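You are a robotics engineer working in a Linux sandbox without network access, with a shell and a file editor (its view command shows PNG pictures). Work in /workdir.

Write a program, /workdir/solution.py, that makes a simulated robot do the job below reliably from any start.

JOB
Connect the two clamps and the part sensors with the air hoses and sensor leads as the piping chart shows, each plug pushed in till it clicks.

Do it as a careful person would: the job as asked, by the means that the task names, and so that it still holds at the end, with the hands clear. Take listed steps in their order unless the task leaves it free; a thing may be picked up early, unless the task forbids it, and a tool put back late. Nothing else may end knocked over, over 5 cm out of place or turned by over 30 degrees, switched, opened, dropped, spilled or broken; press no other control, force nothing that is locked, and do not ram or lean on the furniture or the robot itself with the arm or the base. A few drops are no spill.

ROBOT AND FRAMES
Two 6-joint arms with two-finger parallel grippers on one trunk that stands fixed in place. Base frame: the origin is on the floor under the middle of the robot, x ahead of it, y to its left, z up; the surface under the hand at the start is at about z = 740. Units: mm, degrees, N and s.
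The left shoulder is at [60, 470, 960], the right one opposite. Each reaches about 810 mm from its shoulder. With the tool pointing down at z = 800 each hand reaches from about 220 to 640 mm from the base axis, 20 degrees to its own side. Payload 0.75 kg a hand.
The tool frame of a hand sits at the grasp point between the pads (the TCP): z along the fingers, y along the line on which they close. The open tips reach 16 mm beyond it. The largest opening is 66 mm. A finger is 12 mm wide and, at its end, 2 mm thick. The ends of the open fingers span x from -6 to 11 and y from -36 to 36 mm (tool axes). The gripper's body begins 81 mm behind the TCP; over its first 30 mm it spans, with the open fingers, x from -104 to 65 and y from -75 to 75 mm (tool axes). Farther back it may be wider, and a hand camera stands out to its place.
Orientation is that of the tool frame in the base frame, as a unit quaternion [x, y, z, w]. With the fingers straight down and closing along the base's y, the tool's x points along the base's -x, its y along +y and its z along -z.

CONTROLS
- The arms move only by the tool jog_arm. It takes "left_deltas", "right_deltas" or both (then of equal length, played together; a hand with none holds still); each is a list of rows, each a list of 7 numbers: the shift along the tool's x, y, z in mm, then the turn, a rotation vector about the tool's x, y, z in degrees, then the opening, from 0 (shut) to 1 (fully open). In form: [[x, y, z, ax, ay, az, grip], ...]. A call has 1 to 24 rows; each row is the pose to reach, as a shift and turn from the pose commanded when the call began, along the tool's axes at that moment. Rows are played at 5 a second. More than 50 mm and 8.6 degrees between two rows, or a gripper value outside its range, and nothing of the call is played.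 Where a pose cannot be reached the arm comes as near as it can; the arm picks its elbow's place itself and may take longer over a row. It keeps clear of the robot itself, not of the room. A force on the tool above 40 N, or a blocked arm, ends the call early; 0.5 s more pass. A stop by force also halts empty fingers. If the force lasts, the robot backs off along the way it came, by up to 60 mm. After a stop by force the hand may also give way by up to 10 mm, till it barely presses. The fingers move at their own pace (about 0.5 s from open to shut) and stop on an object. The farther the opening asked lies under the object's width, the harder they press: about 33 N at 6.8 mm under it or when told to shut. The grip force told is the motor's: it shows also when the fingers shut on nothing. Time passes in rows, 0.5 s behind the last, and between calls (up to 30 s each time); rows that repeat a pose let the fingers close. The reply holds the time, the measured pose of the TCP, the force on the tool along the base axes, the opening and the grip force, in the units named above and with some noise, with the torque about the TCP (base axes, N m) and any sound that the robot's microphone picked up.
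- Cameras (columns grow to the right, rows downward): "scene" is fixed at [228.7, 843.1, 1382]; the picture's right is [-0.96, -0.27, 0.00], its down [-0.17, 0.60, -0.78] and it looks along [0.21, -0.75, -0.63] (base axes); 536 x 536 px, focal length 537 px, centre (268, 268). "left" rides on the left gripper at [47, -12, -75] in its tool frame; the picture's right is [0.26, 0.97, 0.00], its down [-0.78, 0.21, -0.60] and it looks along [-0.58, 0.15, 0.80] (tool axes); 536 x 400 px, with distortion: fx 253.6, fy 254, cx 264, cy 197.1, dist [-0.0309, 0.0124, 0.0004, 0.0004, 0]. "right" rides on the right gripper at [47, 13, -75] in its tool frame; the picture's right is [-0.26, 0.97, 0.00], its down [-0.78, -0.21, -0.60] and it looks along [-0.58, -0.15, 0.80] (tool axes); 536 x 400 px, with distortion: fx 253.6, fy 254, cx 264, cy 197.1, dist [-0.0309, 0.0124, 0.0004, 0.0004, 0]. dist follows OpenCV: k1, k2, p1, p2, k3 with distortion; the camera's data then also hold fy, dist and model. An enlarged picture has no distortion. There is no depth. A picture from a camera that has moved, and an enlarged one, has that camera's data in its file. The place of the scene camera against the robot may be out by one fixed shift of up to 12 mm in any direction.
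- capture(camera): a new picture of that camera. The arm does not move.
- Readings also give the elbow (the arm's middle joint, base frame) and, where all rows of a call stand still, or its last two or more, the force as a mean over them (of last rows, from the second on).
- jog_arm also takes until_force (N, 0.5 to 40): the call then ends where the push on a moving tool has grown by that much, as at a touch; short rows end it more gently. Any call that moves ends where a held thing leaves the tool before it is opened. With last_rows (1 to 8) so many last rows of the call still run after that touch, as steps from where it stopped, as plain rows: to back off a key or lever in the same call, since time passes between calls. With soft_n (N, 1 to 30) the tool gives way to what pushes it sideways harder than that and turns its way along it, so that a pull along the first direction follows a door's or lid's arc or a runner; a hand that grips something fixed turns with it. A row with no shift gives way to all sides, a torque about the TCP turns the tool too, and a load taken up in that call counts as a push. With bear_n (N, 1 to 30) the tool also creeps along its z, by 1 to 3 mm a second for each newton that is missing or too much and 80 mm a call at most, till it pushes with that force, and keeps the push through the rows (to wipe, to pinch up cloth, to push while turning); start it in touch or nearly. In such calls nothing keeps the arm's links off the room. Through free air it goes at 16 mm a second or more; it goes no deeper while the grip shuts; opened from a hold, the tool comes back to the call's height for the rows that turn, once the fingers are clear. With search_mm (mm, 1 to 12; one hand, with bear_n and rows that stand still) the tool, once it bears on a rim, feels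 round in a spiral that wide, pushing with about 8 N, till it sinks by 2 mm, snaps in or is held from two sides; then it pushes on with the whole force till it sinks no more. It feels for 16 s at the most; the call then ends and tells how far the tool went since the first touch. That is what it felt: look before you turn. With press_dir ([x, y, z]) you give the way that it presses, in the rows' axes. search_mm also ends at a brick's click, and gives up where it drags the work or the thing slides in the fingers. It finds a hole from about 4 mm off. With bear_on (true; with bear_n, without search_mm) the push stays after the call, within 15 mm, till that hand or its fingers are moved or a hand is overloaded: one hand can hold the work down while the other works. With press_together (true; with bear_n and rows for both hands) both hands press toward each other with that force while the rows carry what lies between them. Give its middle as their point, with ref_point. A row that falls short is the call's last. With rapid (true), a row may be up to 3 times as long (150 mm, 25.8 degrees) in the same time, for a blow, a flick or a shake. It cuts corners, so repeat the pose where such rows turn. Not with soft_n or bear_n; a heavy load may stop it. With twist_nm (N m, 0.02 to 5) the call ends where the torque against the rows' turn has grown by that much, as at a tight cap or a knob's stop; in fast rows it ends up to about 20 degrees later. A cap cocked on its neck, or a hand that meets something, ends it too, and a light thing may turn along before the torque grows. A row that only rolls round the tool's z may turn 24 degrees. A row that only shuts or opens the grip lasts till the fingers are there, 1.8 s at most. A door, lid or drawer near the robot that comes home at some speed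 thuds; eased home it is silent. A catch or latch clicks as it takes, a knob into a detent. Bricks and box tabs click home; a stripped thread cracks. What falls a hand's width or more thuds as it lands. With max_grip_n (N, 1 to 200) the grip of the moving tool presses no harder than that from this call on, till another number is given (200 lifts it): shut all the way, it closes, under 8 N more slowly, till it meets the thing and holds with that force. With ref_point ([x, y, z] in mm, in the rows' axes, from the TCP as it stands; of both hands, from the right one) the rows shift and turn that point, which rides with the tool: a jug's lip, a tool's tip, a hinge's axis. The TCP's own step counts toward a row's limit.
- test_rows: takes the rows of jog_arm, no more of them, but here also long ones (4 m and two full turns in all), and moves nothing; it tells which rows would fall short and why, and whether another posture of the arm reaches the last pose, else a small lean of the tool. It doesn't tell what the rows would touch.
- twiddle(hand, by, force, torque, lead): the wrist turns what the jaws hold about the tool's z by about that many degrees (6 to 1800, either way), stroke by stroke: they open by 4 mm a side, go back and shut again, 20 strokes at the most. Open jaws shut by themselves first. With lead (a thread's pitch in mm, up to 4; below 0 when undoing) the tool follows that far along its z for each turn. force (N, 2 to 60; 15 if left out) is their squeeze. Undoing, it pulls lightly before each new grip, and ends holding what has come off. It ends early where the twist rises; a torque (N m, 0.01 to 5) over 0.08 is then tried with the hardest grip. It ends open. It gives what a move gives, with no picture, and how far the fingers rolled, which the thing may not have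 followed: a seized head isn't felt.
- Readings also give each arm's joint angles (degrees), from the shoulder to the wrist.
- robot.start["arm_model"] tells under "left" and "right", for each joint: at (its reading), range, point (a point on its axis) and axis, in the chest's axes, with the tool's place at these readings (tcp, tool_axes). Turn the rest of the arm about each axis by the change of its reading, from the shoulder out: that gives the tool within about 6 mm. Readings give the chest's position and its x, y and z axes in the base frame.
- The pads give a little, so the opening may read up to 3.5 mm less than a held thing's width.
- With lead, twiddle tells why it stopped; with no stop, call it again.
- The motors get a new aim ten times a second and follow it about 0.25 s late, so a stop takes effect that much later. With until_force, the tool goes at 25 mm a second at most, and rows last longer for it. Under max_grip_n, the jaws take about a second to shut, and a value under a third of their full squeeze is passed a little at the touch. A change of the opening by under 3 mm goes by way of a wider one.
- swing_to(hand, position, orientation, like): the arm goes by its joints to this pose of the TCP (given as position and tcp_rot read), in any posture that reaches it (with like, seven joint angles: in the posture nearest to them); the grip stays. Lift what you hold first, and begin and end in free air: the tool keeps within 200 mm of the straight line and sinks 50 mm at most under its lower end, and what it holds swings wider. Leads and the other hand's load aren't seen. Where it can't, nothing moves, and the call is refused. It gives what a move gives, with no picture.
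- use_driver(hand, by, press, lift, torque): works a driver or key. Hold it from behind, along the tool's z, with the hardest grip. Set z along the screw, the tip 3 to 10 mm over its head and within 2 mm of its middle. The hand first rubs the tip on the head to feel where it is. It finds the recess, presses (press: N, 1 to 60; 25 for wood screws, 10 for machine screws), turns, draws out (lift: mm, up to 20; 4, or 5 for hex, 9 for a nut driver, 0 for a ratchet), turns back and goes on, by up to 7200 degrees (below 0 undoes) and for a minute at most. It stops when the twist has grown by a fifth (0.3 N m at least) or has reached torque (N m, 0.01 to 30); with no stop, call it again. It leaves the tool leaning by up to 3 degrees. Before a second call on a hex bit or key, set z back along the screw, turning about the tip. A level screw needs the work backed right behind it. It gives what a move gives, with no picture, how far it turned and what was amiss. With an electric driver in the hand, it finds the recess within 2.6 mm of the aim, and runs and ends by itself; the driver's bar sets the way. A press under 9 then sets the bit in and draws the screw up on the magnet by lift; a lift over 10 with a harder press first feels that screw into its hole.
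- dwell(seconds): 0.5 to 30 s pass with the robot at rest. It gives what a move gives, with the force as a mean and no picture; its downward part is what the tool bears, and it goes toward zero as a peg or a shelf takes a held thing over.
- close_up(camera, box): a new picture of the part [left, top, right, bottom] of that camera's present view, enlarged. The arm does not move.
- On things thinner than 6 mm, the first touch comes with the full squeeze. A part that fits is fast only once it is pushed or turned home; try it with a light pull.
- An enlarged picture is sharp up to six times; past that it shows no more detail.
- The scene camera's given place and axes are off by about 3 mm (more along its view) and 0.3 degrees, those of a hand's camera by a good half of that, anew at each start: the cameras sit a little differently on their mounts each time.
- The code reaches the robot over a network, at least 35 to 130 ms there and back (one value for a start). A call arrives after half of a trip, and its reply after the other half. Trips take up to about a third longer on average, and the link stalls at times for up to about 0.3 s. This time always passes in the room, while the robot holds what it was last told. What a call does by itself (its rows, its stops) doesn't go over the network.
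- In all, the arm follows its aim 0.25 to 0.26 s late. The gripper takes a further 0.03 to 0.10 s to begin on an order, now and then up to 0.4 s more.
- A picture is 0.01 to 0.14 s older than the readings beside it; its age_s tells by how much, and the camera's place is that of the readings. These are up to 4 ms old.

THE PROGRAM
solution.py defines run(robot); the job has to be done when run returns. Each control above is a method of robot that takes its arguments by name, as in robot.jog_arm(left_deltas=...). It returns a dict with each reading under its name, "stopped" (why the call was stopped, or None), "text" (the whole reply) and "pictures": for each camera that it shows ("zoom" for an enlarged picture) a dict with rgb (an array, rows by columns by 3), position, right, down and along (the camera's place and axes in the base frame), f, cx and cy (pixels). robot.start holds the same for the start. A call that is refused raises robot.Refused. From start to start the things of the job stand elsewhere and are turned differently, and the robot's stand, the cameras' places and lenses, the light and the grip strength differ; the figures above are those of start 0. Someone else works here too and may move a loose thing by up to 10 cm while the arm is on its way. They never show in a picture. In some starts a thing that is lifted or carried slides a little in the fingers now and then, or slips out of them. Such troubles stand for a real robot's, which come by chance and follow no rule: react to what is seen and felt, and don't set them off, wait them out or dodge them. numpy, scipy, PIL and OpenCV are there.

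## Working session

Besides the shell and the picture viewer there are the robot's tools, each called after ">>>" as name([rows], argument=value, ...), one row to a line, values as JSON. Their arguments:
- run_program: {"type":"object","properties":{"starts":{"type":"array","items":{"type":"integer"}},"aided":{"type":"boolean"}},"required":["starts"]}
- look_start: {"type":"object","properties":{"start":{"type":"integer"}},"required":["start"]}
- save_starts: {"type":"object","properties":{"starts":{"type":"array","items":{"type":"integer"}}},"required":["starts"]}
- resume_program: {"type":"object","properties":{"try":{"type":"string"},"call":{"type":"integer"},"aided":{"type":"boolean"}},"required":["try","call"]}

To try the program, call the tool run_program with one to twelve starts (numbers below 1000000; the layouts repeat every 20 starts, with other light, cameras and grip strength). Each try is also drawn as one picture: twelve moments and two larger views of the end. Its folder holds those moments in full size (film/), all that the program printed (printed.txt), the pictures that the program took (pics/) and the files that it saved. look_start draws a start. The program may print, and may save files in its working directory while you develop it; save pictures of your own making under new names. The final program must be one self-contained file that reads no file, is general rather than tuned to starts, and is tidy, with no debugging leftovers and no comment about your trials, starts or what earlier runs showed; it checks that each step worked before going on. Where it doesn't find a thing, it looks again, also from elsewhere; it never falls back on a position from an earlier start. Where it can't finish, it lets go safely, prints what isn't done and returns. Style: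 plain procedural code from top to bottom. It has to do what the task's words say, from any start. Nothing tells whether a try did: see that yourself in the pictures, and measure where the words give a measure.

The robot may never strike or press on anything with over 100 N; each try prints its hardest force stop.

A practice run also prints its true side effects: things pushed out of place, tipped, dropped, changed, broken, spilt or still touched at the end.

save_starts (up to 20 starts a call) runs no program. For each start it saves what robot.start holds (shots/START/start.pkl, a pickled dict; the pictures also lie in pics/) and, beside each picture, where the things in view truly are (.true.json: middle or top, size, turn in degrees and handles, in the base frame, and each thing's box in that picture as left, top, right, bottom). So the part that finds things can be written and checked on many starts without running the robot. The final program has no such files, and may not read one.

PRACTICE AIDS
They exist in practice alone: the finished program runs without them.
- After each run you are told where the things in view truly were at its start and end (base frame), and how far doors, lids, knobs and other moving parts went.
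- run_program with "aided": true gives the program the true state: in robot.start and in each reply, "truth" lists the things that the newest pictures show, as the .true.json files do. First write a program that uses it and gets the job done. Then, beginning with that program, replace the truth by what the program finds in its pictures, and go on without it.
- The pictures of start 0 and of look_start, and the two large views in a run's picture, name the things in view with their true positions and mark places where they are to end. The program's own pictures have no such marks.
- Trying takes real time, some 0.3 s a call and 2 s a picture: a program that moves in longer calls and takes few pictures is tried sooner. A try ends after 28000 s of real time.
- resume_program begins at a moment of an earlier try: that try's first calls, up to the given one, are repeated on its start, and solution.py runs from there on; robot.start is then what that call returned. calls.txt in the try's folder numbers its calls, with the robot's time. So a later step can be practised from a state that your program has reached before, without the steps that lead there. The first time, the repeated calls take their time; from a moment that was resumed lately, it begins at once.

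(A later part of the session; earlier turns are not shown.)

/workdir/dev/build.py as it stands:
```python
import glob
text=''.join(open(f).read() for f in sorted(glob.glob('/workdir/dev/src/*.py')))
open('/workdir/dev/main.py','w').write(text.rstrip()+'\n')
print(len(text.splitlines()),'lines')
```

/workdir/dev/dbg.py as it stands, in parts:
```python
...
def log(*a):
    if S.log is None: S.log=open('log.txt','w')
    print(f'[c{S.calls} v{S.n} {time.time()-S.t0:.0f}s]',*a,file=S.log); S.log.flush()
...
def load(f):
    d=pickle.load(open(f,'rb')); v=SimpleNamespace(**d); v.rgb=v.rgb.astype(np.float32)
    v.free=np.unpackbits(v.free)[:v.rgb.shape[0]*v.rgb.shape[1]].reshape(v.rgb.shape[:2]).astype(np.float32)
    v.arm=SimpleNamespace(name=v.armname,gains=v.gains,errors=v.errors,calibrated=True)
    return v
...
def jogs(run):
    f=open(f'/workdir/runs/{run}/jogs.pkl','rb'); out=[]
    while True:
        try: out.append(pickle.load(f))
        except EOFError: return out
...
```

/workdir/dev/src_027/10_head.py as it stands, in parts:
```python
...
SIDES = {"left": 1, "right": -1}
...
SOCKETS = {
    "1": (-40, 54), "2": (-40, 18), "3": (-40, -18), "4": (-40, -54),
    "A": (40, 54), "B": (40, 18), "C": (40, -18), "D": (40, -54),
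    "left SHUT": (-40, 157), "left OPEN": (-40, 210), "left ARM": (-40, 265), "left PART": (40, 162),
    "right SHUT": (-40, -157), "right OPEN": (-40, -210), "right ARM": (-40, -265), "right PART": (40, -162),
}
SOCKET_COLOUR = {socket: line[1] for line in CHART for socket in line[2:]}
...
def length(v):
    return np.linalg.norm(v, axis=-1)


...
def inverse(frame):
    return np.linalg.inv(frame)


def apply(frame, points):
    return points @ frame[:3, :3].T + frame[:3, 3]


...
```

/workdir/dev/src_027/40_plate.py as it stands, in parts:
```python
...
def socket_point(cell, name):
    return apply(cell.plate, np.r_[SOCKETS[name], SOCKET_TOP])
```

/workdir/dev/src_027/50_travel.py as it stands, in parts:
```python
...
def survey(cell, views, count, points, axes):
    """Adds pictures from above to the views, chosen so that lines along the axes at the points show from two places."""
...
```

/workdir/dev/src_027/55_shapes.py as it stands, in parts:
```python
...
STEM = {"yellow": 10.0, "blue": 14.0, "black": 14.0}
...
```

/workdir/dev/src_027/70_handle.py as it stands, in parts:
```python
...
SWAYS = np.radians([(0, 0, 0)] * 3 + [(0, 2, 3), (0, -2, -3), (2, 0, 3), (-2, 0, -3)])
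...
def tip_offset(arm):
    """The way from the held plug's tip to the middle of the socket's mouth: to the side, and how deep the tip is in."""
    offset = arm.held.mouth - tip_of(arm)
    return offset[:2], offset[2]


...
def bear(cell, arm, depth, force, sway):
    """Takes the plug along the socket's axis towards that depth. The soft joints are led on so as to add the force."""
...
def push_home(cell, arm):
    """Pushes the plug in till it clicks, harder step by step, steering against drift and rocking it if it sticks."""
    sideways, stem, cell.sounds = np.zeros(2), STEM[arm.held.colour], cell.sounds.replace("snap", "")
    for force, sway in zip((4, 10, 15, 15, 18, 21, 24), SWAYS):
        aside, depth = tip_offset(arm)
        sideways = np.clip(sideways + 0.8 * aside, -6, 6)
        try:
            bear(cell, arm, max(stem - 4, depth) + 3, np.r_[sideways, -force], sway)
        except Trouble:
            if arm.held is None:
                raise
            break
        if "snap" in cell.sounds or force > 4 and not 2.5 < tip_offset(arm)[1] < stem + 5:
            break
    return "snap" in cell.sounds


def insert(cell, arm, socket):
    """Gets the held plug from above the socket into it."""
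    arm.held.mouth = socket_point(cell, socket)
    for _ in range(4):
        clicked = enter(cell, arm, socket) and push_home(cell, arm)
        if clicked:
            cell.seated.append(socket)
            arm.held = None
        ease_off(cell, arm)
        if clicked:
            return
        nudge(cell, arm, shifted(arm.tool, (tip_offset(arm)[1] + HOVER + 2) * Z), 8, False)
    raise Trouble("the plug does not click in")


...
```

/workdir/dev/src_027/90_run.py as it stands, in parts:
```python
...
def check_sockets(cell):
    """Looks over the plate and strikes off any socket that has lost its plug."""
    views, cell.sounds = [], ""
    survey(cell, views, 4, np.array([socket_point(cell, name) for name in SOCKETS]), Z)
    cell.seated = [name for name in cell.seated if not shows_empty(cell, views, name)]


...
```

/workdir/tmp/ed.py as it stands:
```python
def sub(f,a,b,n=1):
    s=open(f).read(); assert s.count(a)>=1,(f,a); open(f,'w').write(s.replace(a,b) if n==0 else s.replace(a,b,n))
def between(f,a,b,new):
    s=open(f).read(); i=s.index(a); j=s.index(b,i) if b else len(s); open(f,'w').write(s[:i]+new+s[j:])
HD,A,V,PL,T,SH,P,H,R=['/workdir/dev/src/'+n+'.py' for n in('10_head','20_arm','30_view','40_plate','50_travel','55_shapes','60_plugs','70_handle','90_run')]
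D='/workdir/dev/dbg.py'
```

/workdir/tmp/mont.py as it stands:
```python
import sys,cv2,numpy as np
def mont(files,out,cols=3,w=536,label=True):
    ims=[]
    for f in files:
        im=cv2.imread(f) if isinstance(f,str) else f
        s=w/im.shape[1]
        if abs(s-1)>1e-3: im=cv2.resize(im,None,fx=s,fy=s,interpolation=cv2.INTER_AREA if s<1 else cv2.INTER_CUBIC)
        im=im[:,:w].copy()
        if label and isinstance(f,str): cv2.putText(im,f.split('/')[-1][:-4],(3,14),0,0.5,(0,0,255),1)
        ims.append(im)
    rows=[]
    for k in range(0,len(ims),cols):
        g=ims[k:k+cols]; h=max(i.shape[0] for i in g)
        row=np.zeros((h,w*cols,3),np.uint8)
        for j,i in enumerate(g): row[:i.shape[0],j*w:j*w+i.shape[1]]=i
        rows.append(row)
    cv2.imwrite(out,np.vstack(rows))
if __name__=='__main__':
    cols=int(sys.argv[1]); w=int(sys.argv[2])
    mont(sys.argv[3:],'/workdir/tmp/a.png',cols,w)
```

>>> run_program(starts=[40,41,42,43,44,45,46,47,48,49])

```text
start 40: the program ran to its end; ended at 966 s after 549 calls; force stops 0; side effects: none; picture: runs/027_start40/film.png
truly, at the start (base frame, mm): blue air hose middle [259.0, 287.0, 744.0]; blue hose plug middle [262.0, 462.0, 748.0], turned -80.0 degrees; blue hose plug middle [256.0, 112.0, 748.0], turned -119.0 degrees; black air hose middle [296.0, 238.0, 744.0]; black hose plug middle [302.0, 413.0, 748.0], turned -129.0 degrees; black hose plug middle [290.0, 63.0, 748.0], turned -74.0 degrees; yellow sensor lead middle [387.0, 290.0, 744.0]; yellow sensor plug middle [372.0, 469.0, 748.0], turned -180.0 degrees; yellow sensor plug middle [407.0, 113.0, 748.0], turned -17.0 degrees; yellow sensor lead middle [403.0, 198.0, 744.0]; yellow sensor plug middle [411.0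, 377.0, 748.0], turned -109.0 degrees; yellow sensor plug middle [393.0, 20.0, 748.0], turned -88.0 degrees; blue air hose middle [249.0, -128.0, 744.0]; blue hose plug middle [233.0, 46.0, 748.0], turned -75.0 degrees; blue hose plug middle [265.0, -302.0, 748.0], turned -110.0 degrees; black air hose middle [279.0, -212.0, 744.0]
truly, at the end (base frame, mm): blue air hose middle [478.0, 95.0, 889.0]; blue hose plug middle [472.0, 157.0, 801.0], turned 22.0 degrees; blue hose plug middle [472.0, 53.0, 802.0], turned 150.0 degrees; black air hose middle [474.0, 114.0, 885.0]; black hose plug middle [472.0, 18.0, 801.0], turned 91.0 degrees; black hose plug middle [472.0, 209.0, 801.0], turned -178.0 degrees; yellow sensor lead middle [511.0, 163.0, 879.0]; yellow sensor plug middle [553.0, 54.0, 803.0], turned 53.0 degrees; yellow sensor plug middle [472.0, 265.0, 803.0], turned -151.0 degrees; yellow sensor lead middle [535.0, 114.0, 881.0]; yellow sensor plug middle [552.0, 18.0, 804.0], turned 95.0 degrees; yellow sensor plug middle [552.0, 162.0, 803.0], turned -171.0 degrees; blue air hose middle [477.0, -85.0, 892.0]; blue hose plug middle [472.0, -18.0, 802.0], turned 28.0 degrees; blue hose plug middle [472.0, -157.0, 802.0], turned 162.0 degrees; black air hose middle [470.0, -133.0, 891.0]
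All eight lines are connected.

start 41: the program ran to its end; ended at 888 s after 521 calls; force stops 0; side effects: none; picture: runs/027_start41/film.png
truly, at the start (base frame, mm): blue air hose middle [300.0, 79.0, 744.0]; blue hose plug middle [314.0, 254.0, 748.0], turned -83.0 degrees; blue hose plug middle [287.0, -95.0, 748.0], turned -122.0 degrees; black air hose middle [351.0, 46.0, 744.0]; black hose plug middle [361.0, 221.0, 748.0], turned -131.0 degrees; black hose plug middle [341.0, -129.0, 748.0], turned -75.0 degrees; yellow sensor lead middle [422.0, 142.0, 744.0]; yellow sensor plug middle [390.0, 318.0, 748.0], turned -115.0 degrees; yellow sensor plug middle [458.0, -34.0, 748.0], turned -77.0 degrees; yellow sensor lead middle [451.0, 51.0, 744.0]; yellow sensor plug middle [459.0, 229.0, 748.0], turned -111.0 degrees; yellow sensor plug middle [442.0, -128.0, 748.0], turned -83.0 degrees; blue air hose middle [299.0, -402.0, 744.0]; blue hose plug middle [308.0, -227.0, 748.0], turned -82.0 degrees; blue hose plug middle [291.0, -577.0, 748.0], turned -121.0 degrees; black air hose middle [359.0, -381.0, 744.0]
truly, at the end (base frame, mm): blue air hose middle [529.0, -45.0, 894.0]; blue hose plug middle [521.0, -96.0, 802.0], turned 98.0 degrees; blue hose plug middle [522.0, 7.0, 801.0], turned -180.0 degrees; black air hose middle [516.0, -37.0, 883.0]; black hose plug middle [522.0, 60.0, 801.0], turned 3.0 degrees; black hose plug middle [522.0, -132.0, 801.0], turned 68.0 degrees; yellow sensor lead middle [611.0, -61.0, 894.0]; yellow sensor plug middle [602.0, 12.0, 803.0], turned -12.0 degrees; yellow sensor plug middle [601.0, -132.0, 803.0], turned 147.0 degrees; yellow sensor lead middle [569.0, 8.0,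 879.0]; yellow sensor plug middle [522.0, 115.0, 803.0], turned -11.0 degrees; yellow sensor plug middle [602.0, -96.0, 803.0], turned 102.0 degrees; blue air hose middle [517.0, -242.0, 890.0]; blue hose plug middle [522.0, -307.0, 801.0], turned -1.0 degrees; blue hose plug middle [522.0, -168.0, 801.0], turned 59.0 degrees; black air hose middle [517.0, -285.0, 890.0]
All eight lines are connected.

start 42: the program ran to its end; ended at 902 s after 516 calls; force stops 0; side effects: none; picture: runs/027_start42/film.png
truly, at the start (base frame, mm): blue air hose middle [313.0, 334.0, 744.0]; blue hose plug middle [319.0, 509.0, 748.0], turned -81.0 degrees; blue hose plug middle [308.0, 159.0, 748.0], turned -120.0 degrees; black air hose middle [507.0, 339.0, 781.0]; black hose plug middle [467.0, 500.0, 750.0], turned -76.0 degrees; black hose plug middle [610.0, 205.0, 798.0], turned -7.0 degrees; yellow sensor lead middle [400.0, 284.0, 744.0]; yellow sensor plug middle [400.0, 463.0, 748.0], turned -106.0 degrees; yellow sensor plug middle [399.0, 105.0, 748.0], turned -73.0 degrees; yellow sensor lead middle [457.0, 257.0, 744.0]; yellow sensor plug middle [462.0, 436.0, 748.0], turned -115.0 degrees; yellow sensor plug middle [455.0, 78.0, 748.0], turned -25.0 degrees; blue air hose middle [290.0, -136.0, 744.0]; blue hose plug middle [299.0, 39.0, 748.0], turned -82.0 degrees; blue hose plug middle [281.0, -311.0, 748.0], turned -121.0 degrees; black air hose middle [342.0, -193.0, 744.0]
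truly, at the end (base frame, mm): blue air hose middle [535.0, 146.0, 891.0]; blue hose plug middle [522.0, 104.0, 801.0], turned 83.0 degrees; blue hose plug middle [523.0, 207.0, 802.0], turned -178.0 degrees; black air hose middle [519.0, 161.0, 883.0]; black hose plug middle [522.0, 260.0, 801.0], turned -10.0 degrees; black hose plug middle [522.0, 68.0, 801.0], turned 90.0 degrees; yellow sensor lead middle [586.0, 155.0, 888.0]; yellow sensor plug middle [602.0, 68.0, 803.0], turned 89.0 degrees; yellow sensor plug middle [602.0, 212.0, 803.0], turned -169.0 degrees; yellow sensor lead middle [556.0, 213.0, 877.0]; yellow sensor plug middle [602.0, 104.0, 804.0], turned 79.0 degrees; yellow sensor plug middle [523.0, 314.0, 803.0], turned -170.0 degrees; blue air hose middle [515.0, -43.0, 890.0]; blue hose plug middle [522.0, -107.0, 801.0], turned 14.0 degrees; blue hose plug middle [522.0, 32.0, 801.0], turned 68.0 degrees; black air hose middle [517.0, -86.0, 890.0]
All eight lines are connected.

start 43: the program ran to its end; ended at 882 s after 530 calls; force stops 0; side effects: none; picture: runs/027_start43/film.png
truly, at the start (base frame, mm): blue air hose middle [355.0, 230.0, 744.0]; blue hose plug middle [349.0, 405.0, 748.0], turned -78.0 degrees; blue hose plug middle [361.0, 55.0, 748.0], turned -113.0 degrees; black air hose middle [278.0, 140.0, 744.0]; black hose plug middle [273.0, 315.0, 748.0], turned -125.0 degrees; black hose plug middle [284.0, -35.0, 748.0], turned -70.0 degrees; yellow sensor lead middle [330.0, 108.0, 744.0]; yellow sensor plug middle [329.0, 287.0, 748.0], turned -105.0 degrees; yellow sensor plug middle [332.0, -71.0, 748.0], turned -73.0 degrees; yellow sensor lead middle [396.0, 115.0, 744.0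]; yellow sensor plug middle [379.0, 293.0, 748.0], turned -100.0 degrees; yellow sensor plug middle [413.0, -64.0, 748.0], turned -68.0 degrees; blue air hose middle [241.0, -339.0, 744.0]; blue hose plug middle [245.0, -164.0, 748.0], turned -80.0 degrees; blue hose plug middle [238.0, -514.0, 748.0], turned -119.0 degrees; black air hose middle [398.0, -401.0, 746.0]
truly, at the end (base frame, mm): blue air hose middle [489.0, -10.0, 887.0]; blue hose plug middle [472.0, -46.0, 801.0], turned 77.0 degrees; blue hose plug middle [472.0, 57.0, 801.0], turned 173.0 degrees; black air hose middle [471.0, 12.0, 884.0]; black hose plug middle [472.0, 110.0, 801.0], turned -4.0 degrees; black hose plug middle [472.0, -82.0, 801.0], turned -180.0 degrees; yellow sensor lead middle [563.0, -16.0, 894.0]; yellow sensor plug middle [553.0, 62.0, 804.0], turned -2.0 degrees; yellow sensor plug middle [552.0, -82.0, 803.0], turned 94.0 degrees; yellow sensor lead middle [511.0, 63.0, 877.0]; yellow sensor plug middle [552.0, -46.0, 803.0], turned -5.0 degrees; yellow sensor plug middle [472.0, 165.0, 803.0], turned -147.0 degrees; blue air hose middle [471.0, -188.0, 891.0]; blue hose plug middle [472.0, -257.0, 801.0], turned 31.0 degrees; blue hose plug middle [472.0, -118.0, 801.0], turned 33.0 degrees; black air hose middle [470.0, -233.0, 890.0]
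left OPEN to 2: the left arm was stopped: stopped in row 6 (left hand): the held thing left the tool; the commanded pose is now the measured one
All eight lines are connected.

start 44: the program ran to its end; ended at 973 s after 573 calls; force stops 0; side effects: none; picture: runs/027_start44/film.png
truly, at the start (base frame, mm): blue air hose middle [268.0, 132.0, 744.0]; blue hose plug middle [267.0, 307.0, 748.0], turned -78.0 degrees; blue hose plug middle [270.0, -43.0, 748.0], turned -118.0 degrees; black air hose middle [303.0, 122.0, 744.0]; black hose plug middle [303.0, 297.0, 748.0], turned -126.0 degrees; black hose plug middle [303.0, -53.0, 748.0], turned -74.0 degrees; yellow sensor lead middle [346.0, 122.0, 744.0]; yellow sensor plug middle [346.0, 301.0, 748.0], turned -105.0 degrees; yellow sensor plug middle [346.0, -57.0, 748.0], turned -74.0 degrees; yellow sensor lead middle [398.0, 151.0, 744.0]; yellow sensor plug middle [383.0, 329.0, 748.0], turned -101.0 degrees; yellow sensor plug middle [414.0, -27.0, 748.0], turned -68.0 degrees; blue air hose middle [232.0, -335.0, 744.0]; blue hose plug middle [233.0, -160.0, 748.0], turned -79.0 degrees; blue hose plug middle [231.0, -510.0, 748.0], turned -118.0 degrees; black air hose middle [296.0, -300.0, 744.0]
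truly, at the end (base frame, mm): blue air hose middle [479.0, 5.0, 894.0]; blue hose plug middle [472.0, -46.0, 801.0], turned 126.0 degrees; blue hose plug middle [472.0, 57.0, 801.0], turned 176.0 degrees; black air hose middle [467.0, 12.0, 883.0]; black hose plug middle [472.0, 110.0, 801.0], turned 0.0 degrees; black hose plug middle [472.0, -82.0, 801.0], turned 93.0 degrees; yellow sensor lead middle [534.0, 4.0, 889.0]; yellow sensor plug middle [552.0, -82.0, 803.0], turned 58.0 degrees; yellow sensor plug middle [552.0, 62.0, 803.0], turned -152.0 degrees; yellow sensor lead middle [514.0, 63.0, 878.0]; yellow sensor plug middle [552.0, -46.0, 803.0], turned 12.0 degrees; yellow sensor plug middle [472.0, 165.0, 803.0], turned -161.0 degrees; blue air hose middle [480.0, -184.0, 891.0]; blue hose plug middle [472.0, -118.0, 802.0], turned 82.0 degrees; blue hose plug middle [472.0, -257.0, 801.0], turned 179.0 degrees; black air hose middle [472.0, -234.0, 890.0]
right PART to C: the right arm was stopped: stopped in row 7 (right hand): the held thing left the tool; the commanded pose is now the measured one
right PART to C: the fingers closed to 6.9 mm, not on the plug alone
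right SHUT to 3: the plug has turned too far in the fingers
All eight lines are connected.

start 45: the program ran to its end; ended at 900 s after 528 calls; force stops 0; side effects: none; picture: runs/027_start45/film.png
truly, at the start (base frame, mm): blue air hose middle [251.0, 210.0, 744.0]; blue hose plug middle [252.0, 385.0, 748.0], turned -79.0 degrees; blue hose plug middle [250.0, 35.0, 748.0], turned -118.0 degrees; black air hose middle [301.0, 236.0, 744.0]; black hose plug middle [303.0, 411.0, 748.0], turned -128.0 degrees; black hose plug middle [299.0, 61.0, 748.0], turned -72.0 degrees; yellow sensor lead middle [353.0, 221.0, 744.0]; yellow sensor plug middle [351.0, 400.0, 748.0], turned -105.0 degrees; yellow sensor plug middle [355.0, 42.0, 748.0], turned -72.0 degrees; yellow sensor lead middle [414.0, 296.0, 744.0]; yellow sensor plug middle [441.0, 472.0, 748.0], turned -122.0 degrees; yellow sensor plug middle [421.0, 118.0, 748.0], turned -101.0 degrees; blue air hose middle [264.0, -226.0, 744.0]; blue hose plug middle [268.0, -51.0, 748.0], turned -80.0 degrees; blue hose plug middle [261.0, -401.0, 748.0], turned -119.0 degrees; black air hose middle [303.0, -222.0, 744.0]
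truly, at the end (base frame, mm): blue air hose middle [477.0, 105.0, 894.0]; blue hose plug middle [472.0, 157.0, 801.0], turned 25.0 degrees; blue hose plug middle [472.0, 53.0, 801.0], turned 148.0 degrees; black air hose middle [471.0, 117.0, 884.0]; black hose plug middle [472.0, 18.0, 801.0], turned 96.0 degrees; black hose plug middle [472.0, 209.0, 801.0], turned -178.0 degrees; yellow sensor lead middle [539.0, 122.0, 865.0]; yellow sensor plug middle [551.0, 18.0, 803.0], turned 59.0 degrees; yellow sensor plug middle [552.0, 162.0, 803.0], turned 173.0 degrees; yellow sensor lead middle [516.0, 160.0, 878.0]; yellow sensor plug middle [552.0, 54.0, 803.0], turned -21.0 degrees; yellow sensor plug middle [472.0, 265.0, 803.0], turned -139.0 degrees; blue air hose middle [466.0, -93.0, 891.0]; blue hose plug middle [472.0, -157.0, 802.0], turned -4.0 degrees; blue hose plug middle [472.0, -18.0, 801.0], turned 64.0 degrees; black air hose middle [467.0, -137.0, 890.0]
All eight lines are connected.

start 46: the program ran to its end; ended at 882 s after 501 calls; force stops 0; side effects: none; picture: runs/027_start46/film.png
truly, at the start (base frame, mm): blue air hose middle [247.0, 132.0, 744.0]; blue hose plug middle [252.0, 307.0, 748.0], turned -80.0 degrees; blue hose plug middle [242.0, -43.0, 748.0], turned -120.0 degrees; black air hose middle [353.0, 192.0, 746.0]; black hose plug middle [330.0, 365.0, 748.0], turned -83.0 degrees; black hose plug middle [368.0, 17.0, 748.0], turned 11.0 degrees; yellow sensor lead middle [347.0, 102.0, 744.0]; yellow sensor plug middle [357.0, 280.0, 748.0], turned 94.0 degrees; yellow sensor plug middle [349.0, -77.0, 748.0], turned -62.0 degrees; yellow sensor lead middle [404.0, 127.0, 744.0];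 yellow sensor plug middle [397.0, 306.0, 748.0], turned -103.0 degrees; yellow sensor plug middle [412.0, -52.0, 748.0], turned -71.0 degrees; blue air hose middle [253.0, -356.0, 744.0]; blue hose plug middle [243.0, -181.0, 748.0], turned -75.0 degrees; blue hose plug middle [263.0, -530.0, 748.0], turned -115.0 degrees; black air hose middle [302.0, -340.0, 744.0]
truly, at the end (base frame, mm): blue air hose middle [478.0, 4.0, 894.0]; blue hose plug middle [472.0, 57.0, 801.0], turned 147.0 degrees; black air hose middle [464.0, 17.0, 884.0]; black hose plug middle [472.0, -82.0, 801.0], turned 79.0 degrees; black hose plug middle [472.0, 109.0, 802.0], turned -170.0 degrees; yellow sensor lead middle [504.0, 64.0, 876.0]; yellow sensor plug middle [552.0, -46.0, 803.0], turned 71.0 degrees; yellow sensor plug middle [472.0, 165.0, 803.0], turned -169.0 degrees; yellow sensor lead middle [556.0, -13.0, 895.0]; yellow sensor plug middle [551.0, 62.0, 803.0], turned -2.0 degrees; yellow sensor plug middle [552.0, -82.0, 803.0], turned 92.0 degrees; blue air hose middle [466.0, -191.0, 891.0]; blue hose plug middle [472.0, -118.0, 801.0], turned 38.0 degrees; black air hose middle [468.0, -236.0, 890.0]; black hose plug middle [472.0, -154.0, 801.0], turned 100.0 degrees; yellow sensor plug middle [552.0, -118.0, 803.0], turned 98.0 degrees
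All eight lines are connected.

start 47: the program ran to its end; ended at 845 s after 506 calls; force stops 0; side effects: none; picture: runs/027_start47/film.png
truly, at the start (base frame, mm): blue air hose middle [295.0, 161.0, 744.0]; blue hose plug middle [299.0, 336.0, 748.0], turned -80.0 degrees; blue hose plug middle [291.0, -14.0, 748.0], turned -120.0 degrees; black air hose middle [350.0, 117.0, 744.0]; black hose plug middle [356.0, 292.0, 748.0], turned -129.0 degrees; black hose plug middle [345.0, -58.0, 748.0], turned -73.0 degrees; yellow sensor lead middle [396.0, 122.0, 744.0]; yellow sensor plug middle [396.0, 301.0, 748.0], turned -105.0 degrees; yellow sensor plug middle [396.0, -57.0, 748.0], turned -74.0 degrees; yellow sensor lead middle [461.0, 167.0, 744.0]; yellow sensor plug middle [450.0, 346.0, 748.0], turned -102.0 degrees; yellow sensor plug middle [473.0, -12.0, 748.0], turned -69.0 degrees; blue air hose middle [284.0, -255.0, 744.0]; blue hose plug middle [287.0, -80.0, 748.0], turned -80.0 degrees; blue hose plug middle [282.0, -430.0, 748.0], turned -119.0 degrees; black air hose middle [341.0, -359.0, 744.0]
truly, at the end (base frame, mm): blue air hose middle [529.0, 6.0, 894.0]; blue hose plug middle [522.0, -46.0, 801.0], turned 127.0 degrees; blue hose plug middle [522.0, 57.0, 802.0], turned 172.0 degrees; black air hose middle [518.0, 12.0, 885.0]; black hose plug middle [522.0, 110.0, 803.0], turned -11.0 degrees; black hose plug middle [522.0, -82.0, 801.0], turned 172.0 degrees; yellow sensor lead middle [607.0, -14.0, 895.0]; yellow sensor plug middle [602.0, 62.0, 803.0], turned -11.0 degrees; yellow sensor plug middle [602.0, -82.0, 803.0], turned 93.0 degrees; yellow sensor lead middle [571.0, 60.0,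 880.0]; yellow sensor plug middle [523.0, 165.0, 803.0], turned -13.0 degrees; yellow sensor plug middle [602.0, -46.0, 803.0], turned 150.0 degrees; blue air hose middle [517.0, -191.0, 891.0]; blue hose plug middle [522.0, -257.0, 802.0], turned 4.0 degrees; blue hose plug middle [522.0, -118.0, 801.0], turned 41.0 degrees; black air hose middle [518.0, -236.0, 890.0]
All eight lines are connected.

start 48: the program ran to its end; ended at 888 s after 508 calls; force stops 0; side effects: none; picture: runs/027_start48/film.png
truly, at the start (base frame, mm): blue air hose middle [243.0, 308.0, 744.0]; blue hose plug middle [240.0, 483.0, 748.0], turned -78.0 degrees; blue hose plug middle [245.0, 133.0, 748.0], turned -117.0 degrees; black air hose middle [294.0, 300.0, 744.0]; black hose plug middle [285.0, 474.0, 748.0], turned -124.0 degrees; black hose plug middle [303.0, 125.0, 748.0], turned -69.0 degrees; yellow sensor lead middle [353.0, 307.0, 744.0]; yellow sensor plug middle [354.0, 486.0, 748.0], turned -106.0 degrees; yellow sensor plug middle [352.0, 128.0, 748.0], turned -73.0 degrees; yellow sensor lead middle [404.0, 283.0, 744.0]; yellow sensor plug middle [396.0, 462.0, 748.0], turned -103.0 degrees; yellow sensor plug middle [413.0, 105.0, 748.0], turned -70.0 degrees; blue air hose middle [237.0, -137.0, 744.0]; blue hose plug middle [235.0, 38.0, 748.0], turned -78.0 degrees; blue hose plug middle [239.0, -312.0, 748.0], turned -117.0 degrees; black air hose middle [290.0, -139.0, 744.0]
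truly, at the end (base frame, mm): blue air hose middle [489.0, 141.0, 881.0]; blue hose plug middle [472.0, 104.0, 801.0], turned 140.0 degrees; blue hose plug middle [472.0, 207.0, 801.0], turned 158.0 degrees; black air hose middle [482.0, 156.0, 881.0]; black hose plug middle [472.0, 68.0, 801.0], turned 117.0 degrees; black hose plug middle [472.0, 259.0, 801.0], turned -178.0 degrees; yellow sensor lead middle [538.0, 153.0, 890.0]; yellow sensor plug middle [552.0, 68.0, 803.0], turned 94.0 degrees; yellow sensor plug middle [552.0, 212.0, 803.0], turned 177.0 degrees; yellow sensor lead middle [515.0, 212.0, 878.0]; yellow sensor plug middle [552.0, 104.0, 803.0], turned -17.0 degrees; yellow sensor plug middle [473.0, 315.0, 803.0], turned -145.0 degrees; blue air hose middle [465.0, -42.0, 890.0]; blue hose plug middle [472.0, -107.0, 801.0], turned 16.0 degrees; blue hose plug middle [472.0, 31.0, 801.0], turned 42.0 degrees; black air hose middle [467.0, -87.0, 890.0]
All eight lines are connected.

start 49: the program ran to its end; ended at 979 s after 555 calls; force stops 0; side effects: none; picture: runs/027_start49/film.png
truly, at the start (base frame, mm): blue air hose middle [284.0, 94.0, 744.0]; blue hose plug middle [290.0, 269.0, 748.0], turned -81.0 degrees; blue hose plug middle [277.0, -81.0, 748.0], turned -120.0 degrees; black air hose middle [342.0, 107.0, 744.0]; black hose plug middle [339.0, 282.0, 748.0], turned -126.0 degrees; black hose plug middle [345.0, -68.0, 748.0], turned -71.0 degrees; yellow sensor lead middle [386.0, 113.0, 744.0]; yellow sensor plug middle [378.0, 292.0, 748.0], turned -103.0 degrees; yellow sensor plug middle [395.0, -65.0, 748.0], turned -70.0 degrees; yellow sensor lead middle [460.0, 177.0, 744.0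]; yellow sensor plug middle [482.0, 354.0, 748.0], turned 106.0 degrees; yellow sensor plug middle [462.0, -2.0, 748.0], turned 91.0 degrees; blue air hose middle [290.0, -348.0, 744.0]; blue hose plug middle [294.0, -173.0, 748.0], turned -80.0 degrees; blue hose plug middle [286.0, -523.0, 748.0], turned -119.0 degrees; black air hose middle [452.0, -423.0, 746.0]
truly, at the end (base frame, mm): blue air hose middle [527.0, 6.0, 894.0]; blue hose plug middle [522.0, -46.0, 801.0], turned 107.0 degrees; blue hose plug middle [522.0, 57.0, 801.0], turned -178.0 degrees; black air hose middle [516.0, 12.0, 883.0]; black hose plug middle [522.0, 110.0, 801.0], turned -1.0 degrees; black hose plug middle [521.0, -82.0, 801.0], turned 90.0 degrees; yellow sensor lead middle [614.0, -6.0, 894.0]; yellow sensor plug middle [602.0, 62.0, 803.0], turned 30.0 degrees; yellow sensor plug middle [602.0, -82.0, 803.0], turned -142.0 degrees; yellow sensor lead middle [580.0, 63.0, 873.0]; yellow sensor plug middle [602.0, -46.0, 803.0], turned -17.0 degrees; yellow sensor plug middle [522.0, 165.0, 804.0], turned -162.0 degrees; blue air hose middle [521.0, -192.0, 891.0]; blue hose plug middle [522.0, -257.0, 802.0], turned 12.0 degrees; blue hose plug middle [522.0, -118.0, 801.0], turned 86.0 degrees; black air hose middle [527.0, -231.0, 890.0]
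right ARM to D: the right arm was stopped: stopped in row 8 (right hand): the held thing left the tool; the commanded pose is now the measured one
All eight lines are connected.
```

```bash
cd /workdir; ls runs/027_start47 runs/027_start47/pics | head -20; ls runs/027_start47/pics | tail -12; head -5 runs/027_start47/calls.txt | cut -c1-300; grep -ci snap runs/027_start47/calls.txt; tail -3 runs/027_start47/calls.txt | cut -c1-300
```

```text
runs/027_start47:
calls.txt
film
film.png
pics
printed.txt
solution.py

runs/027_start47/pics:
000_left.json
000_left.png
000_right.json
000_right.png
000_scene.json
000_scene.png
006_left.json
006_left.png
009_left.json
009_left.png
011_left.json
534_zoom.json
534_zoom.png
537_zoom.json
537_zoom.png
548_right.json
548_right.png
550_right.json
550_right.png
552_right.json
552_right.png
554_right.json
554_right.png
1 0.8 s swing_to
2 3.1 s jog_arm
3 3.9 s swing_to
4 8.8 s jog_arm
5 8.8 s capture
0
504 840.3 s jog_arm
505 840.4 s capture
506 845.3 s jog_arm
```

```bash
cd /workdir; cat > tmp/endv.py <<'E'
import sys,glob,cv2
sys.path.insert(0,'/workdir/tmp')
from mont import mont
n=int(sys.argv[1]); cols=int(sys.argv[2]); ims=[]
for r in sys.argv[3:]:
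    fs=sorted(f for f in glob.glob(f'/workdir/runs/{r}/pics/*.png') if 'zoom' not in f and 'scene' not in f)[-4:]
    for f in fs[:n]:
        im=cv2.imread(f); cv2.putText(im,r[4:]+' '+f.split('/')[-1][:-4],(3,14),0,0.5,(0,0,255),1); ims.append(im)
mont(ims,'/workdir/tmp/a.png',cols,536)
E
python3 tmp/endv.py 4 2 027_start47; ls runs/027_start47/film
```

```text
00_0s.png
01_31s.png
02_69s.png
03_98s.png
04_125s.png
05_193s.png
06_241s.png
07_345s.png
08_438s.png
09_542s.png
10_758s.png
11_845s.png
```

View /workdir/tmp/a.png

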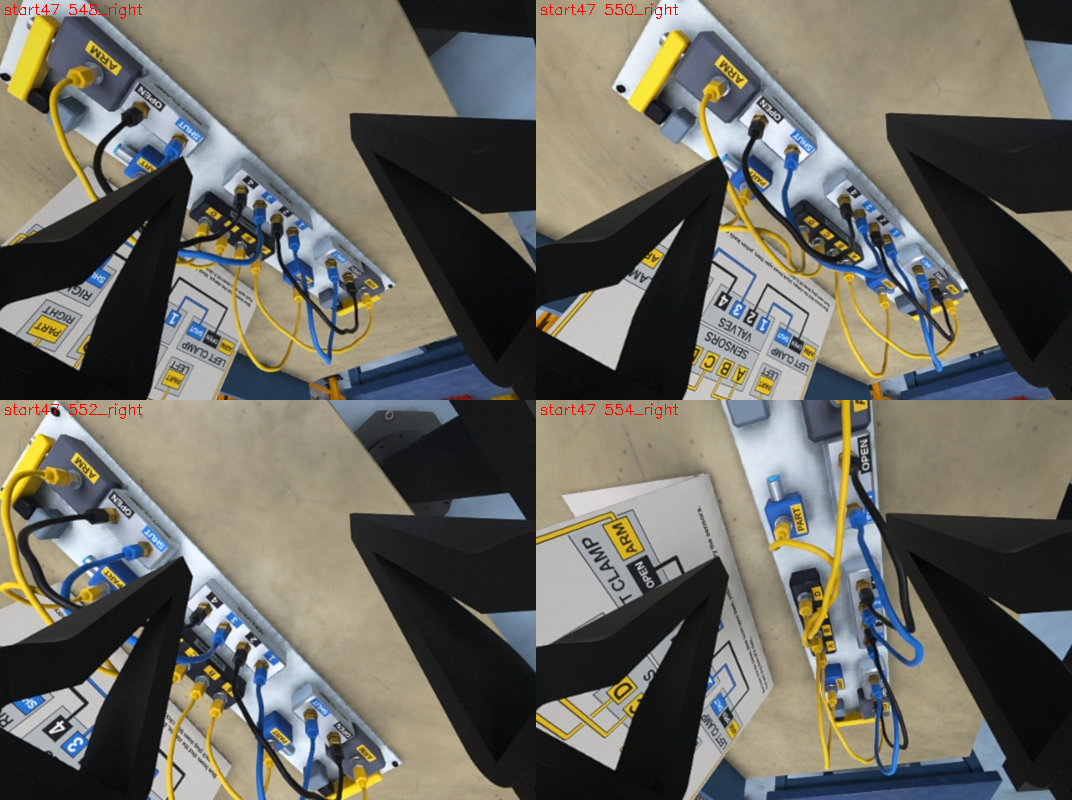

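View /workdir/runs/027_start47/film.png

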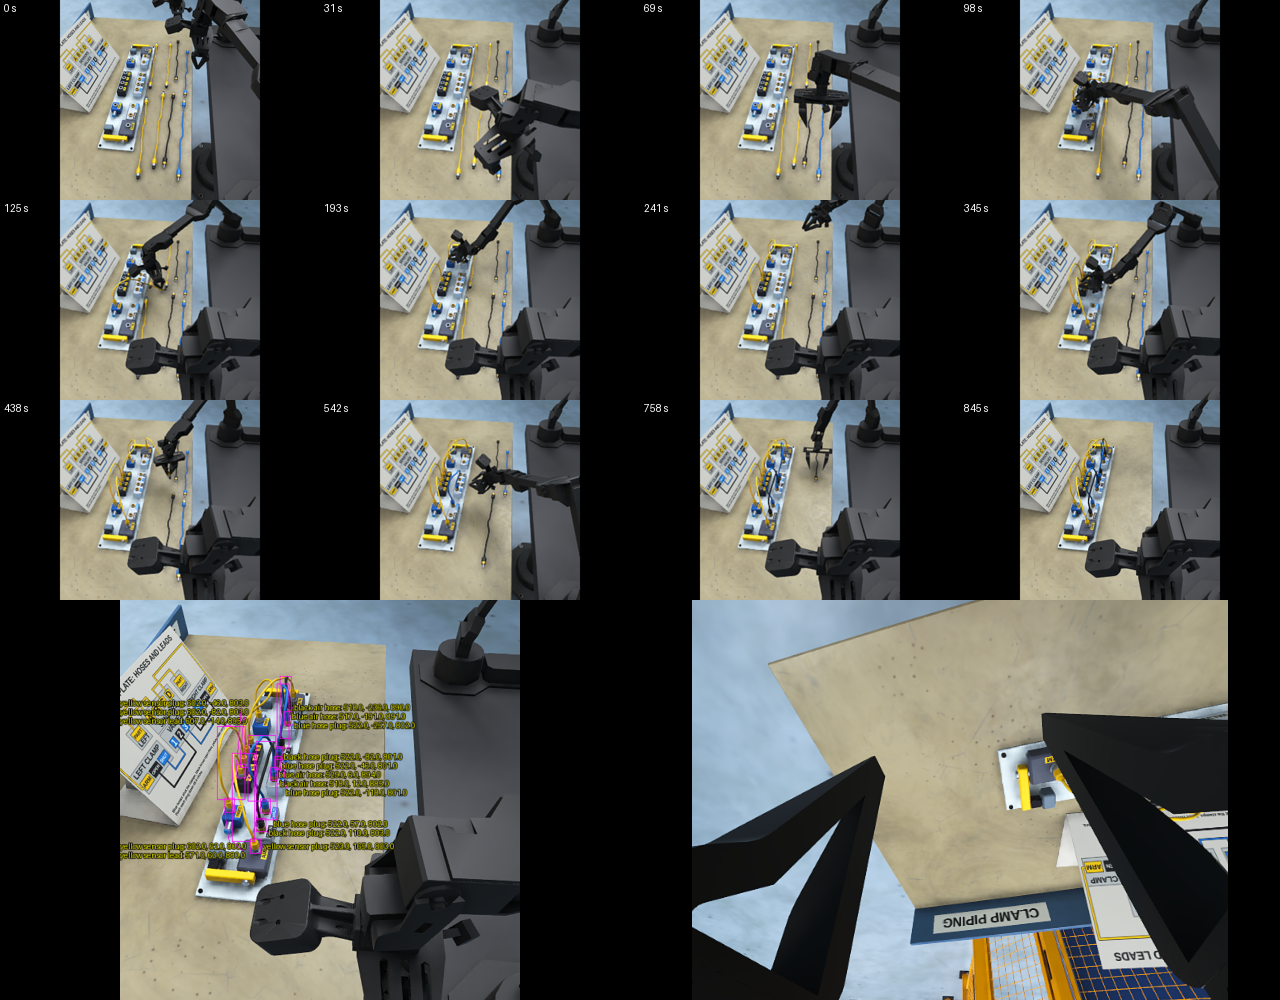

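```bash
cd /workdir; cat > tmp/depth.py <<'E'
import sys,glob,pickle,collections; sys.path.insert(0,'/workdir/dev')
from dbg import *
hist=collections.Counter(); shown=0
for run in sorted(sum([glob.glob(f'/workdir/runs/{r}_start*') for r in sys.argv[1:]],[])):
    T=collections.defaultdict(list)
    for f in sorted(glob.glob(run+'/v*.pkl')):
        d=pickle.load(open(f,'rb'))
        for x in d['truth'] or []:
            if 'plug' in x['name']:
                if not shown: print(x); shown=1
                p=apply(inverse(d['plate']),np.array(x['centre'],float))
                for n in d['seated']:
                    if length(p[:2]-SOCKETS[n])<5 and 50<p[2]<80: T[n].append((d['name'],x['centre'][2]))
    for n,v in T.items():
        lead=SOCKET_COLOUR[n]=='yellow'; zs=[z for _,z in v]; hist[(lead,round(zs[-1],1))]+=1
        if max(zs)-(803 if lead else 801)>1.2:
            ch=[v[0]]+[b for a,b in zip(v,v[1:]) if abs(a[1]-b[1])>0.25]
            print(run[-11:],n,ch[:12],v[-1])
print(sorted(hist.items()))
E
timeout 500 python3 tmp/depth.py 024 025
```

```text
{'name': 'blue hose plug', 'centre': [262.0, 462.0, 748.0], 'size': [16.0, 18.0, 50.0], 'yaw': -80.0, 'tilt': 90, 'foot_top_z': [740.0, 756.0]}
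[((False, 801.0), 54), ((False, 802.0), 5), ((True, 803.0), 35), ((True, 804.0), 2)]
```

```bash
cd /workdir; cat > tmp/depth2.py <<'E'
import sys,glob,pickle,collections,re; sys.path.insert(0,'/workdir/dev')
from dbg import *
rows=[]
for run in sorted(sum([glob.glob(f'/workdir/runs/{r}_start*') for r in sys.argv[1:]],[])):
    T=collections.defaultdict(list)
    for f in sorted(glob.glob(run+'/v*.pkl')):
        d=pickle.load(open(f,'rb'))
        for x in d['truth'] or []:
            if 'plug' in x['name']:
                p=apply(inverse(d['plate']),np.array(x['centre'],float))
                for n in d['seated']:
                    if length(p[:2]-SOCKETS[n])<5 and 50<p[2]<80: T[n].append(x['centre'][2])
    bears=[]; J={j[0]:j for j in jogs(run.split('/')[-1])}
    for l in open(run+'/log.txt'):
        if 'INSERT' in l: bears=[]
        m=re.search(r'bear [\d.]+ (\[.*?\]) tip (\[.*?\]) tilt (\[.*?\]) F (\[.*?\])',l)
        if m: bears.append((-eval(m[1])[2],-eval(m[2])[2],eval(m[4])[2]))
        m=re.search(r'\[c(\d+).*SEATED (.*) t',l)
        if m:
            n=m[2]; lead=SOCKET_COLOUR[n]=='yellow'; c=int(m[1])
            rows.append((lead,run[-11:],n,bears[-1][0],STEM[SOCKET_COLOUR[n]]-bears[-1][1],bears[-1][2],J[c][4][2],sorted(set(T[n]))))
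for lead in (False,True):
    a=np.array([r[3:7] for r in rows if r[0]==lead]); print(lead,len(a),collections.Counter(a[:,0].tolist())); print(np.percentile(a[:,1:],[1,5,25,50,75,95,99],axis=0).round(1).T)
for r in rows:
    if r[-1] and max(r[-1])>(803 if r[0] else 801) or r[4]>0.6: print(*[round(x,1) if isinstance(x,float) else x for x in r])
E
timeout 500 python3 tmp/depth2.py 024 025
```

```text
False 144 Counter({10.0: 125, 15.0: 19})
[[-1.  -0.7 -0.4 -0.2  0.2  0.9  1.3]
 [ 8.1  9.  10.  11.  12.3 17.2 18.2]
 [-4.1 -3.3 -2.  -1.   0.   1.5  2.8]]
True 144 Counter({10.0: 131, 15.0: 13})
[[-1.3 -1.  -0.6 -0.3  0.   0.8  1. ]
 [ 8.3  9.   9.8 10.8 12.  17.3 19.6]
 [-3.2 -2.8 -1.8 -1.   0.   2.3  3.5]]
True /024_start0 left PART 10.0 0.8 10.4 -0.2 []
True 024_start13 left ARM 10.0 0.9 10.4 -2.4 [804.0]
False 024_start13 right SHUT 10.0 1.4 10.0 -3.3 []
True 024_start14 right ARM 10.0 1.0 9.1 -2.0 []
False 024_start14 4 10.0 1.0 8.7 -1.1 []
False /024_start2 right SHUT 10.0 1.1 10.6 -3.3 [802.0]
False /024_start2 left OPEN 10.0 0.3 10.4 1.2 [802.0]
False /024_start3 left OPEN 10.0 0.9 9.6 -2.1 []
False /024_start8 4 10.0 1.0 9.6 -3.2 []
True 025_start21 right ARM 10.0 0.8 10.1 2.4 []
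False 025_start21 right SHUT 10.0 0.9 9.0 -2.6 [802.0]
True 025_start25 right PART 10.0 1.0 9.6 -1.8 []
False 025_start29 left OPEN 10.0 0.6 9.5 0.0 [802.0]
True 025_start35 left PART 10.0 0.8 10.7 -0.2 []
True 025_start35 left ARM 10.0 0.9 10.1 -1.5 []
False 025_start35 right OPEN 10.0 1.4 11.0 -3.9 []
False 025_start36 right OPEN 10.0 1.1 7.9 -2.5 []
True 025_start38 right ARM 10.0 0.9 8.4 -2.2 []
False 025_start38 right SHUT 10.0 0.6 8.0 -3.2 [802.0]
True 025_start39 left ARM 10.0 0.3 9.6 -1.3 [804.0]
```

```bash
cd /workdir; cat > tmp/e5.py <<'E'
import sys; sys.path.insert(0,'/workdir/tmp')
from ed import *
between(H,'    for force, sway in zip((4, 10, 15','def insert(','''    try:
        for force, sway in zip((4, 10, 15, 15, 18, 21, 24), SWAYS):
            aside, depth = tip_offset(arm)
            sideways = np.clip(sideways + 0.8 * aside, -6, 6)
            bear(cell, arm, max(stem - 4, depth) + 3, np.r_[sideways, -force], sway)
            if "snap" in cell.sounds or force > 4 and not 2.5 < tip_offset(arm)[1] < stem + 5:
                break
        if "snap" in cell.sounds:  # the catch takes a little short of the stop
            bear(cell, arm, tip_offset(arm)[1] + 2, np.r_[sideways, -9], SWAYS[0])
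    except Trouble:
        if arm.held is None:
            raise
    return "snap" in cell.sounds


''')
between(R,'    survey(cell, views, 4, np.array([socket_point','    cell.seated = [name','''    for sign in sorted(SIDES.values(), key=lambda sign: sign != SIDES[cell.last.name]):
        survey(cell, views, 2, np.array([socket_point(cell, name) for name in SOCKETS if SOCKETS[name][1] * sign > 0]), Z)
''')
sub(R,'''        survey(cell, views, 2, np.array([socket_point(cell, name) for name in SOCKETS if SOCKETS[name][1] * sign > 0]), Z)
''','''        mouths = np.array([socket_point(cell, name) for name, (_, y) in SOCKETS.items() if y * sign > 0])
        survey(cell, views, 2, mouths, Z)
''')
E
python3 tmp/e5.py && python3 dev/build.py; awk 'length>120{print FILENAME":"FNR": "length}' dev/src/*.py; timeout 300 python3 tmp/t2.py 0 | tail -2; python3 tmp/endv.py 1 3 027_start4{0,1,2,3,4,5,6,8,9}
```

```text
1757 lines
Not plugged in: 1, 2, 3, 4, A, B, C, D, left SHUT, left OPEN, left ARM, left PART, right SHUT, right OPEN, right ARM, right PART
rows 242
```

View /workdir/tmp/a.png

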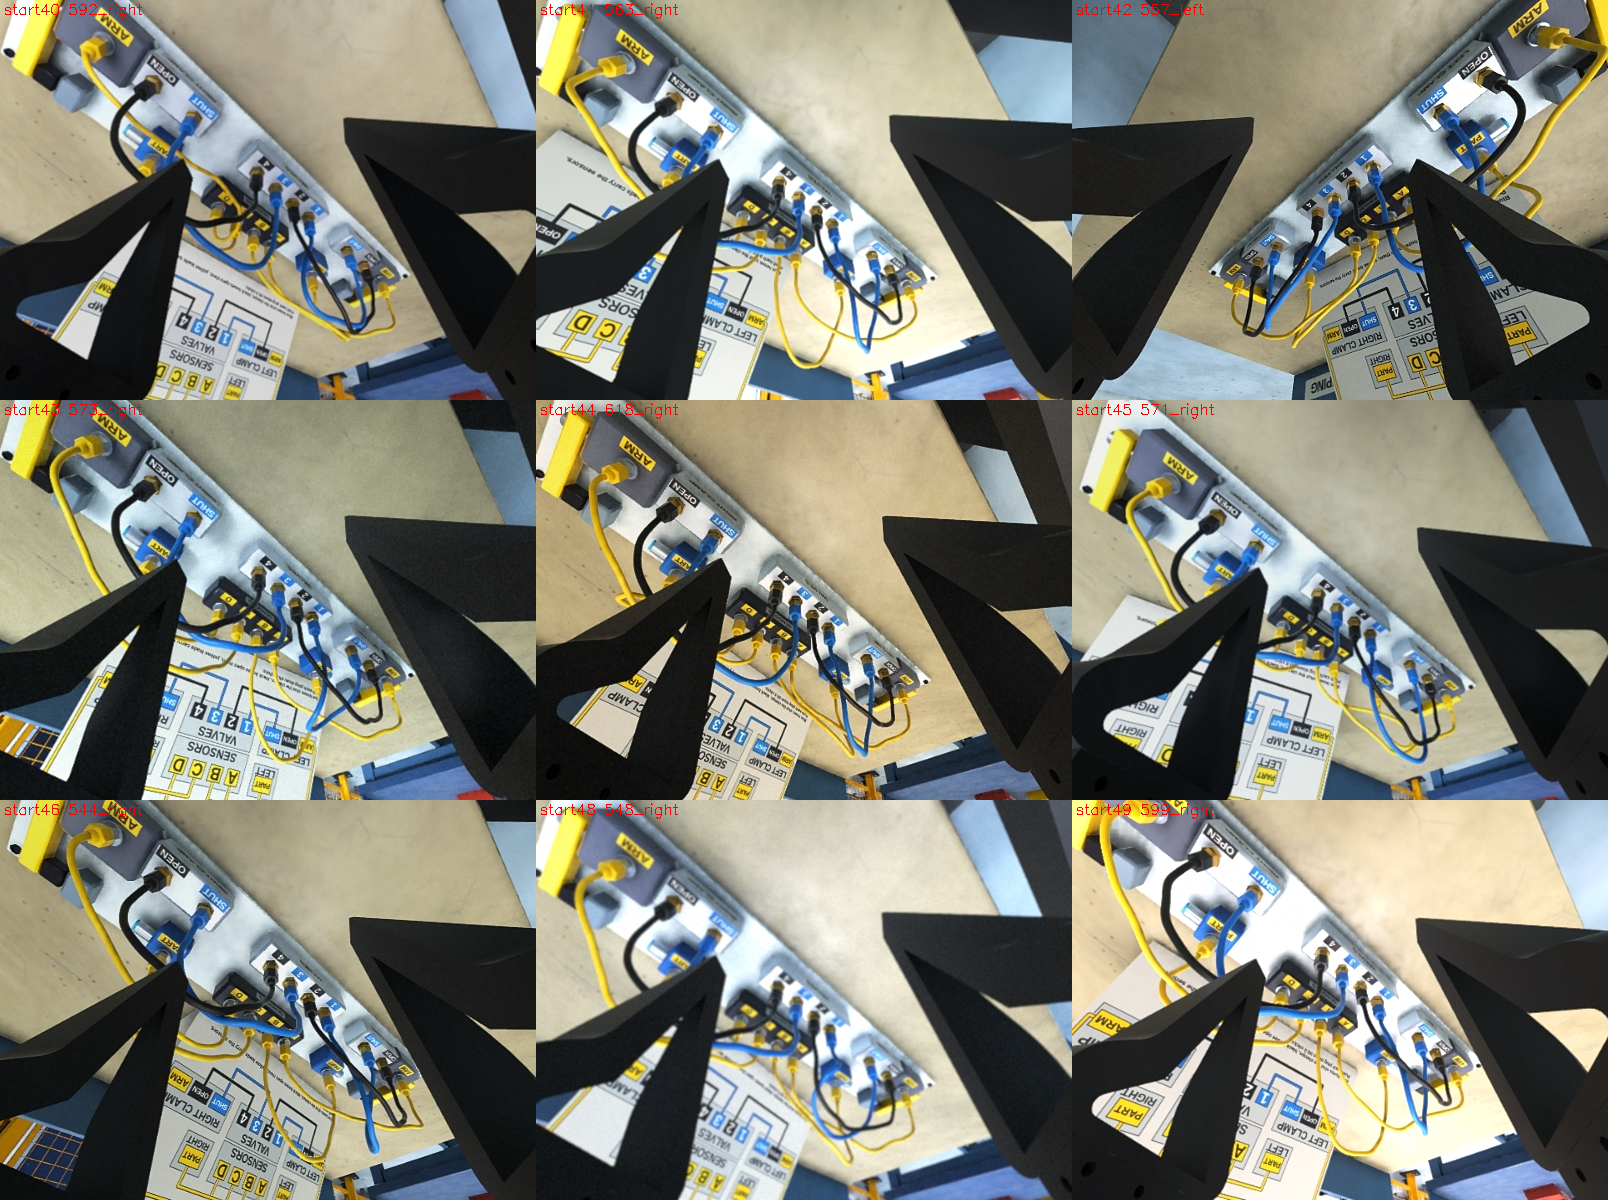

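```bash
cd /workdir; cat tmp/t2.py; timeout 300 python3 tmp/t2.py 0 | head -20
```

```text
import sys,os; sys.path.insert(0,'/workdir/dev'); sys.path.insert(0,'/workdir')
os.makedirs('/workdir/tmp/dry',exist_ok=True); os.chdir('/workdir/tmp/dry')
from dbg import *
import fake, json
n=int(sys.argv[1])
def sp(cell,view): view.rims=100; cell.sightings[view.arm.name].append(0); cell.place=np.array([508,2,740,-0.02]); cell.plate=plate_pose(cell.place); return True
M.sight_plate=sp
oc=fake.Fake.capture
def cap(s,camera): return oc(s,camera) if camera!='scene' else dict(pictures=dict(scene=s.start['pictures']['scene'],zoom=s.start['pictures']['scene']))
fake.Fake.capture=cap
rng=np.random.default_rng(0)
fp=M.find_plugs
def find_plugs(cell,views,c):
    fp(cell,views[:1],c)
    if c!='yellow': return []
    s=1 if len(cell.seated)%4<2 else -1
    return [new_plug(c,np.array([340,40*s,748.]),-s*Y,0.8),new_plug(c,np.array([340,420*s,748.]),s*Y,0.8)][:2-len(cell.seated)%2]
M.find_plugs=lambda *a:[(setattr(p,'sure',True),p)[1] for p in find_plugs(*a)]; M.crowding=lambda *a:(30,5); M.join=lambda a,b:(np.linspace(a.point,b.point,31),20)
import dbg; dbg.join=M.join
osp=M.see_plug
M.see_plug=lambda v,p:(osp(v,p),plug_frame(p.point,p.axis))[1]
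M.see_held=lambda v,h:rng.random()>0.15
M.see_socket=lambda cell,v,n,g,s,h:(setattr(v,"share",1),g)[1]
oj=fake.Fake.jog_arm
def ja(s,**k):
    r=oj(s,**k)
    if rng.random()>0.7: r['heard']='snap'
    return r
fake.Fake.jog_arm=ja
orr=fake.Fake.reply
def reply(s): r=orr(s); r['left_opening']=r['right_opening']=16.; return r
fake.Fake.reply=reply
M.CHART[:]=M.CHART[:2]
import solution
f=fake.Fake(n); solution.run(f); print('rows',f.rows)
the left camera sees too little of the plate
Not plugged in: 1, 2, 3, 4, A, B, C, D, left SHUT, left OPEN, left ARM, left PART, right SHUT, right OPEN, right ARM, right PART
rows 242
```

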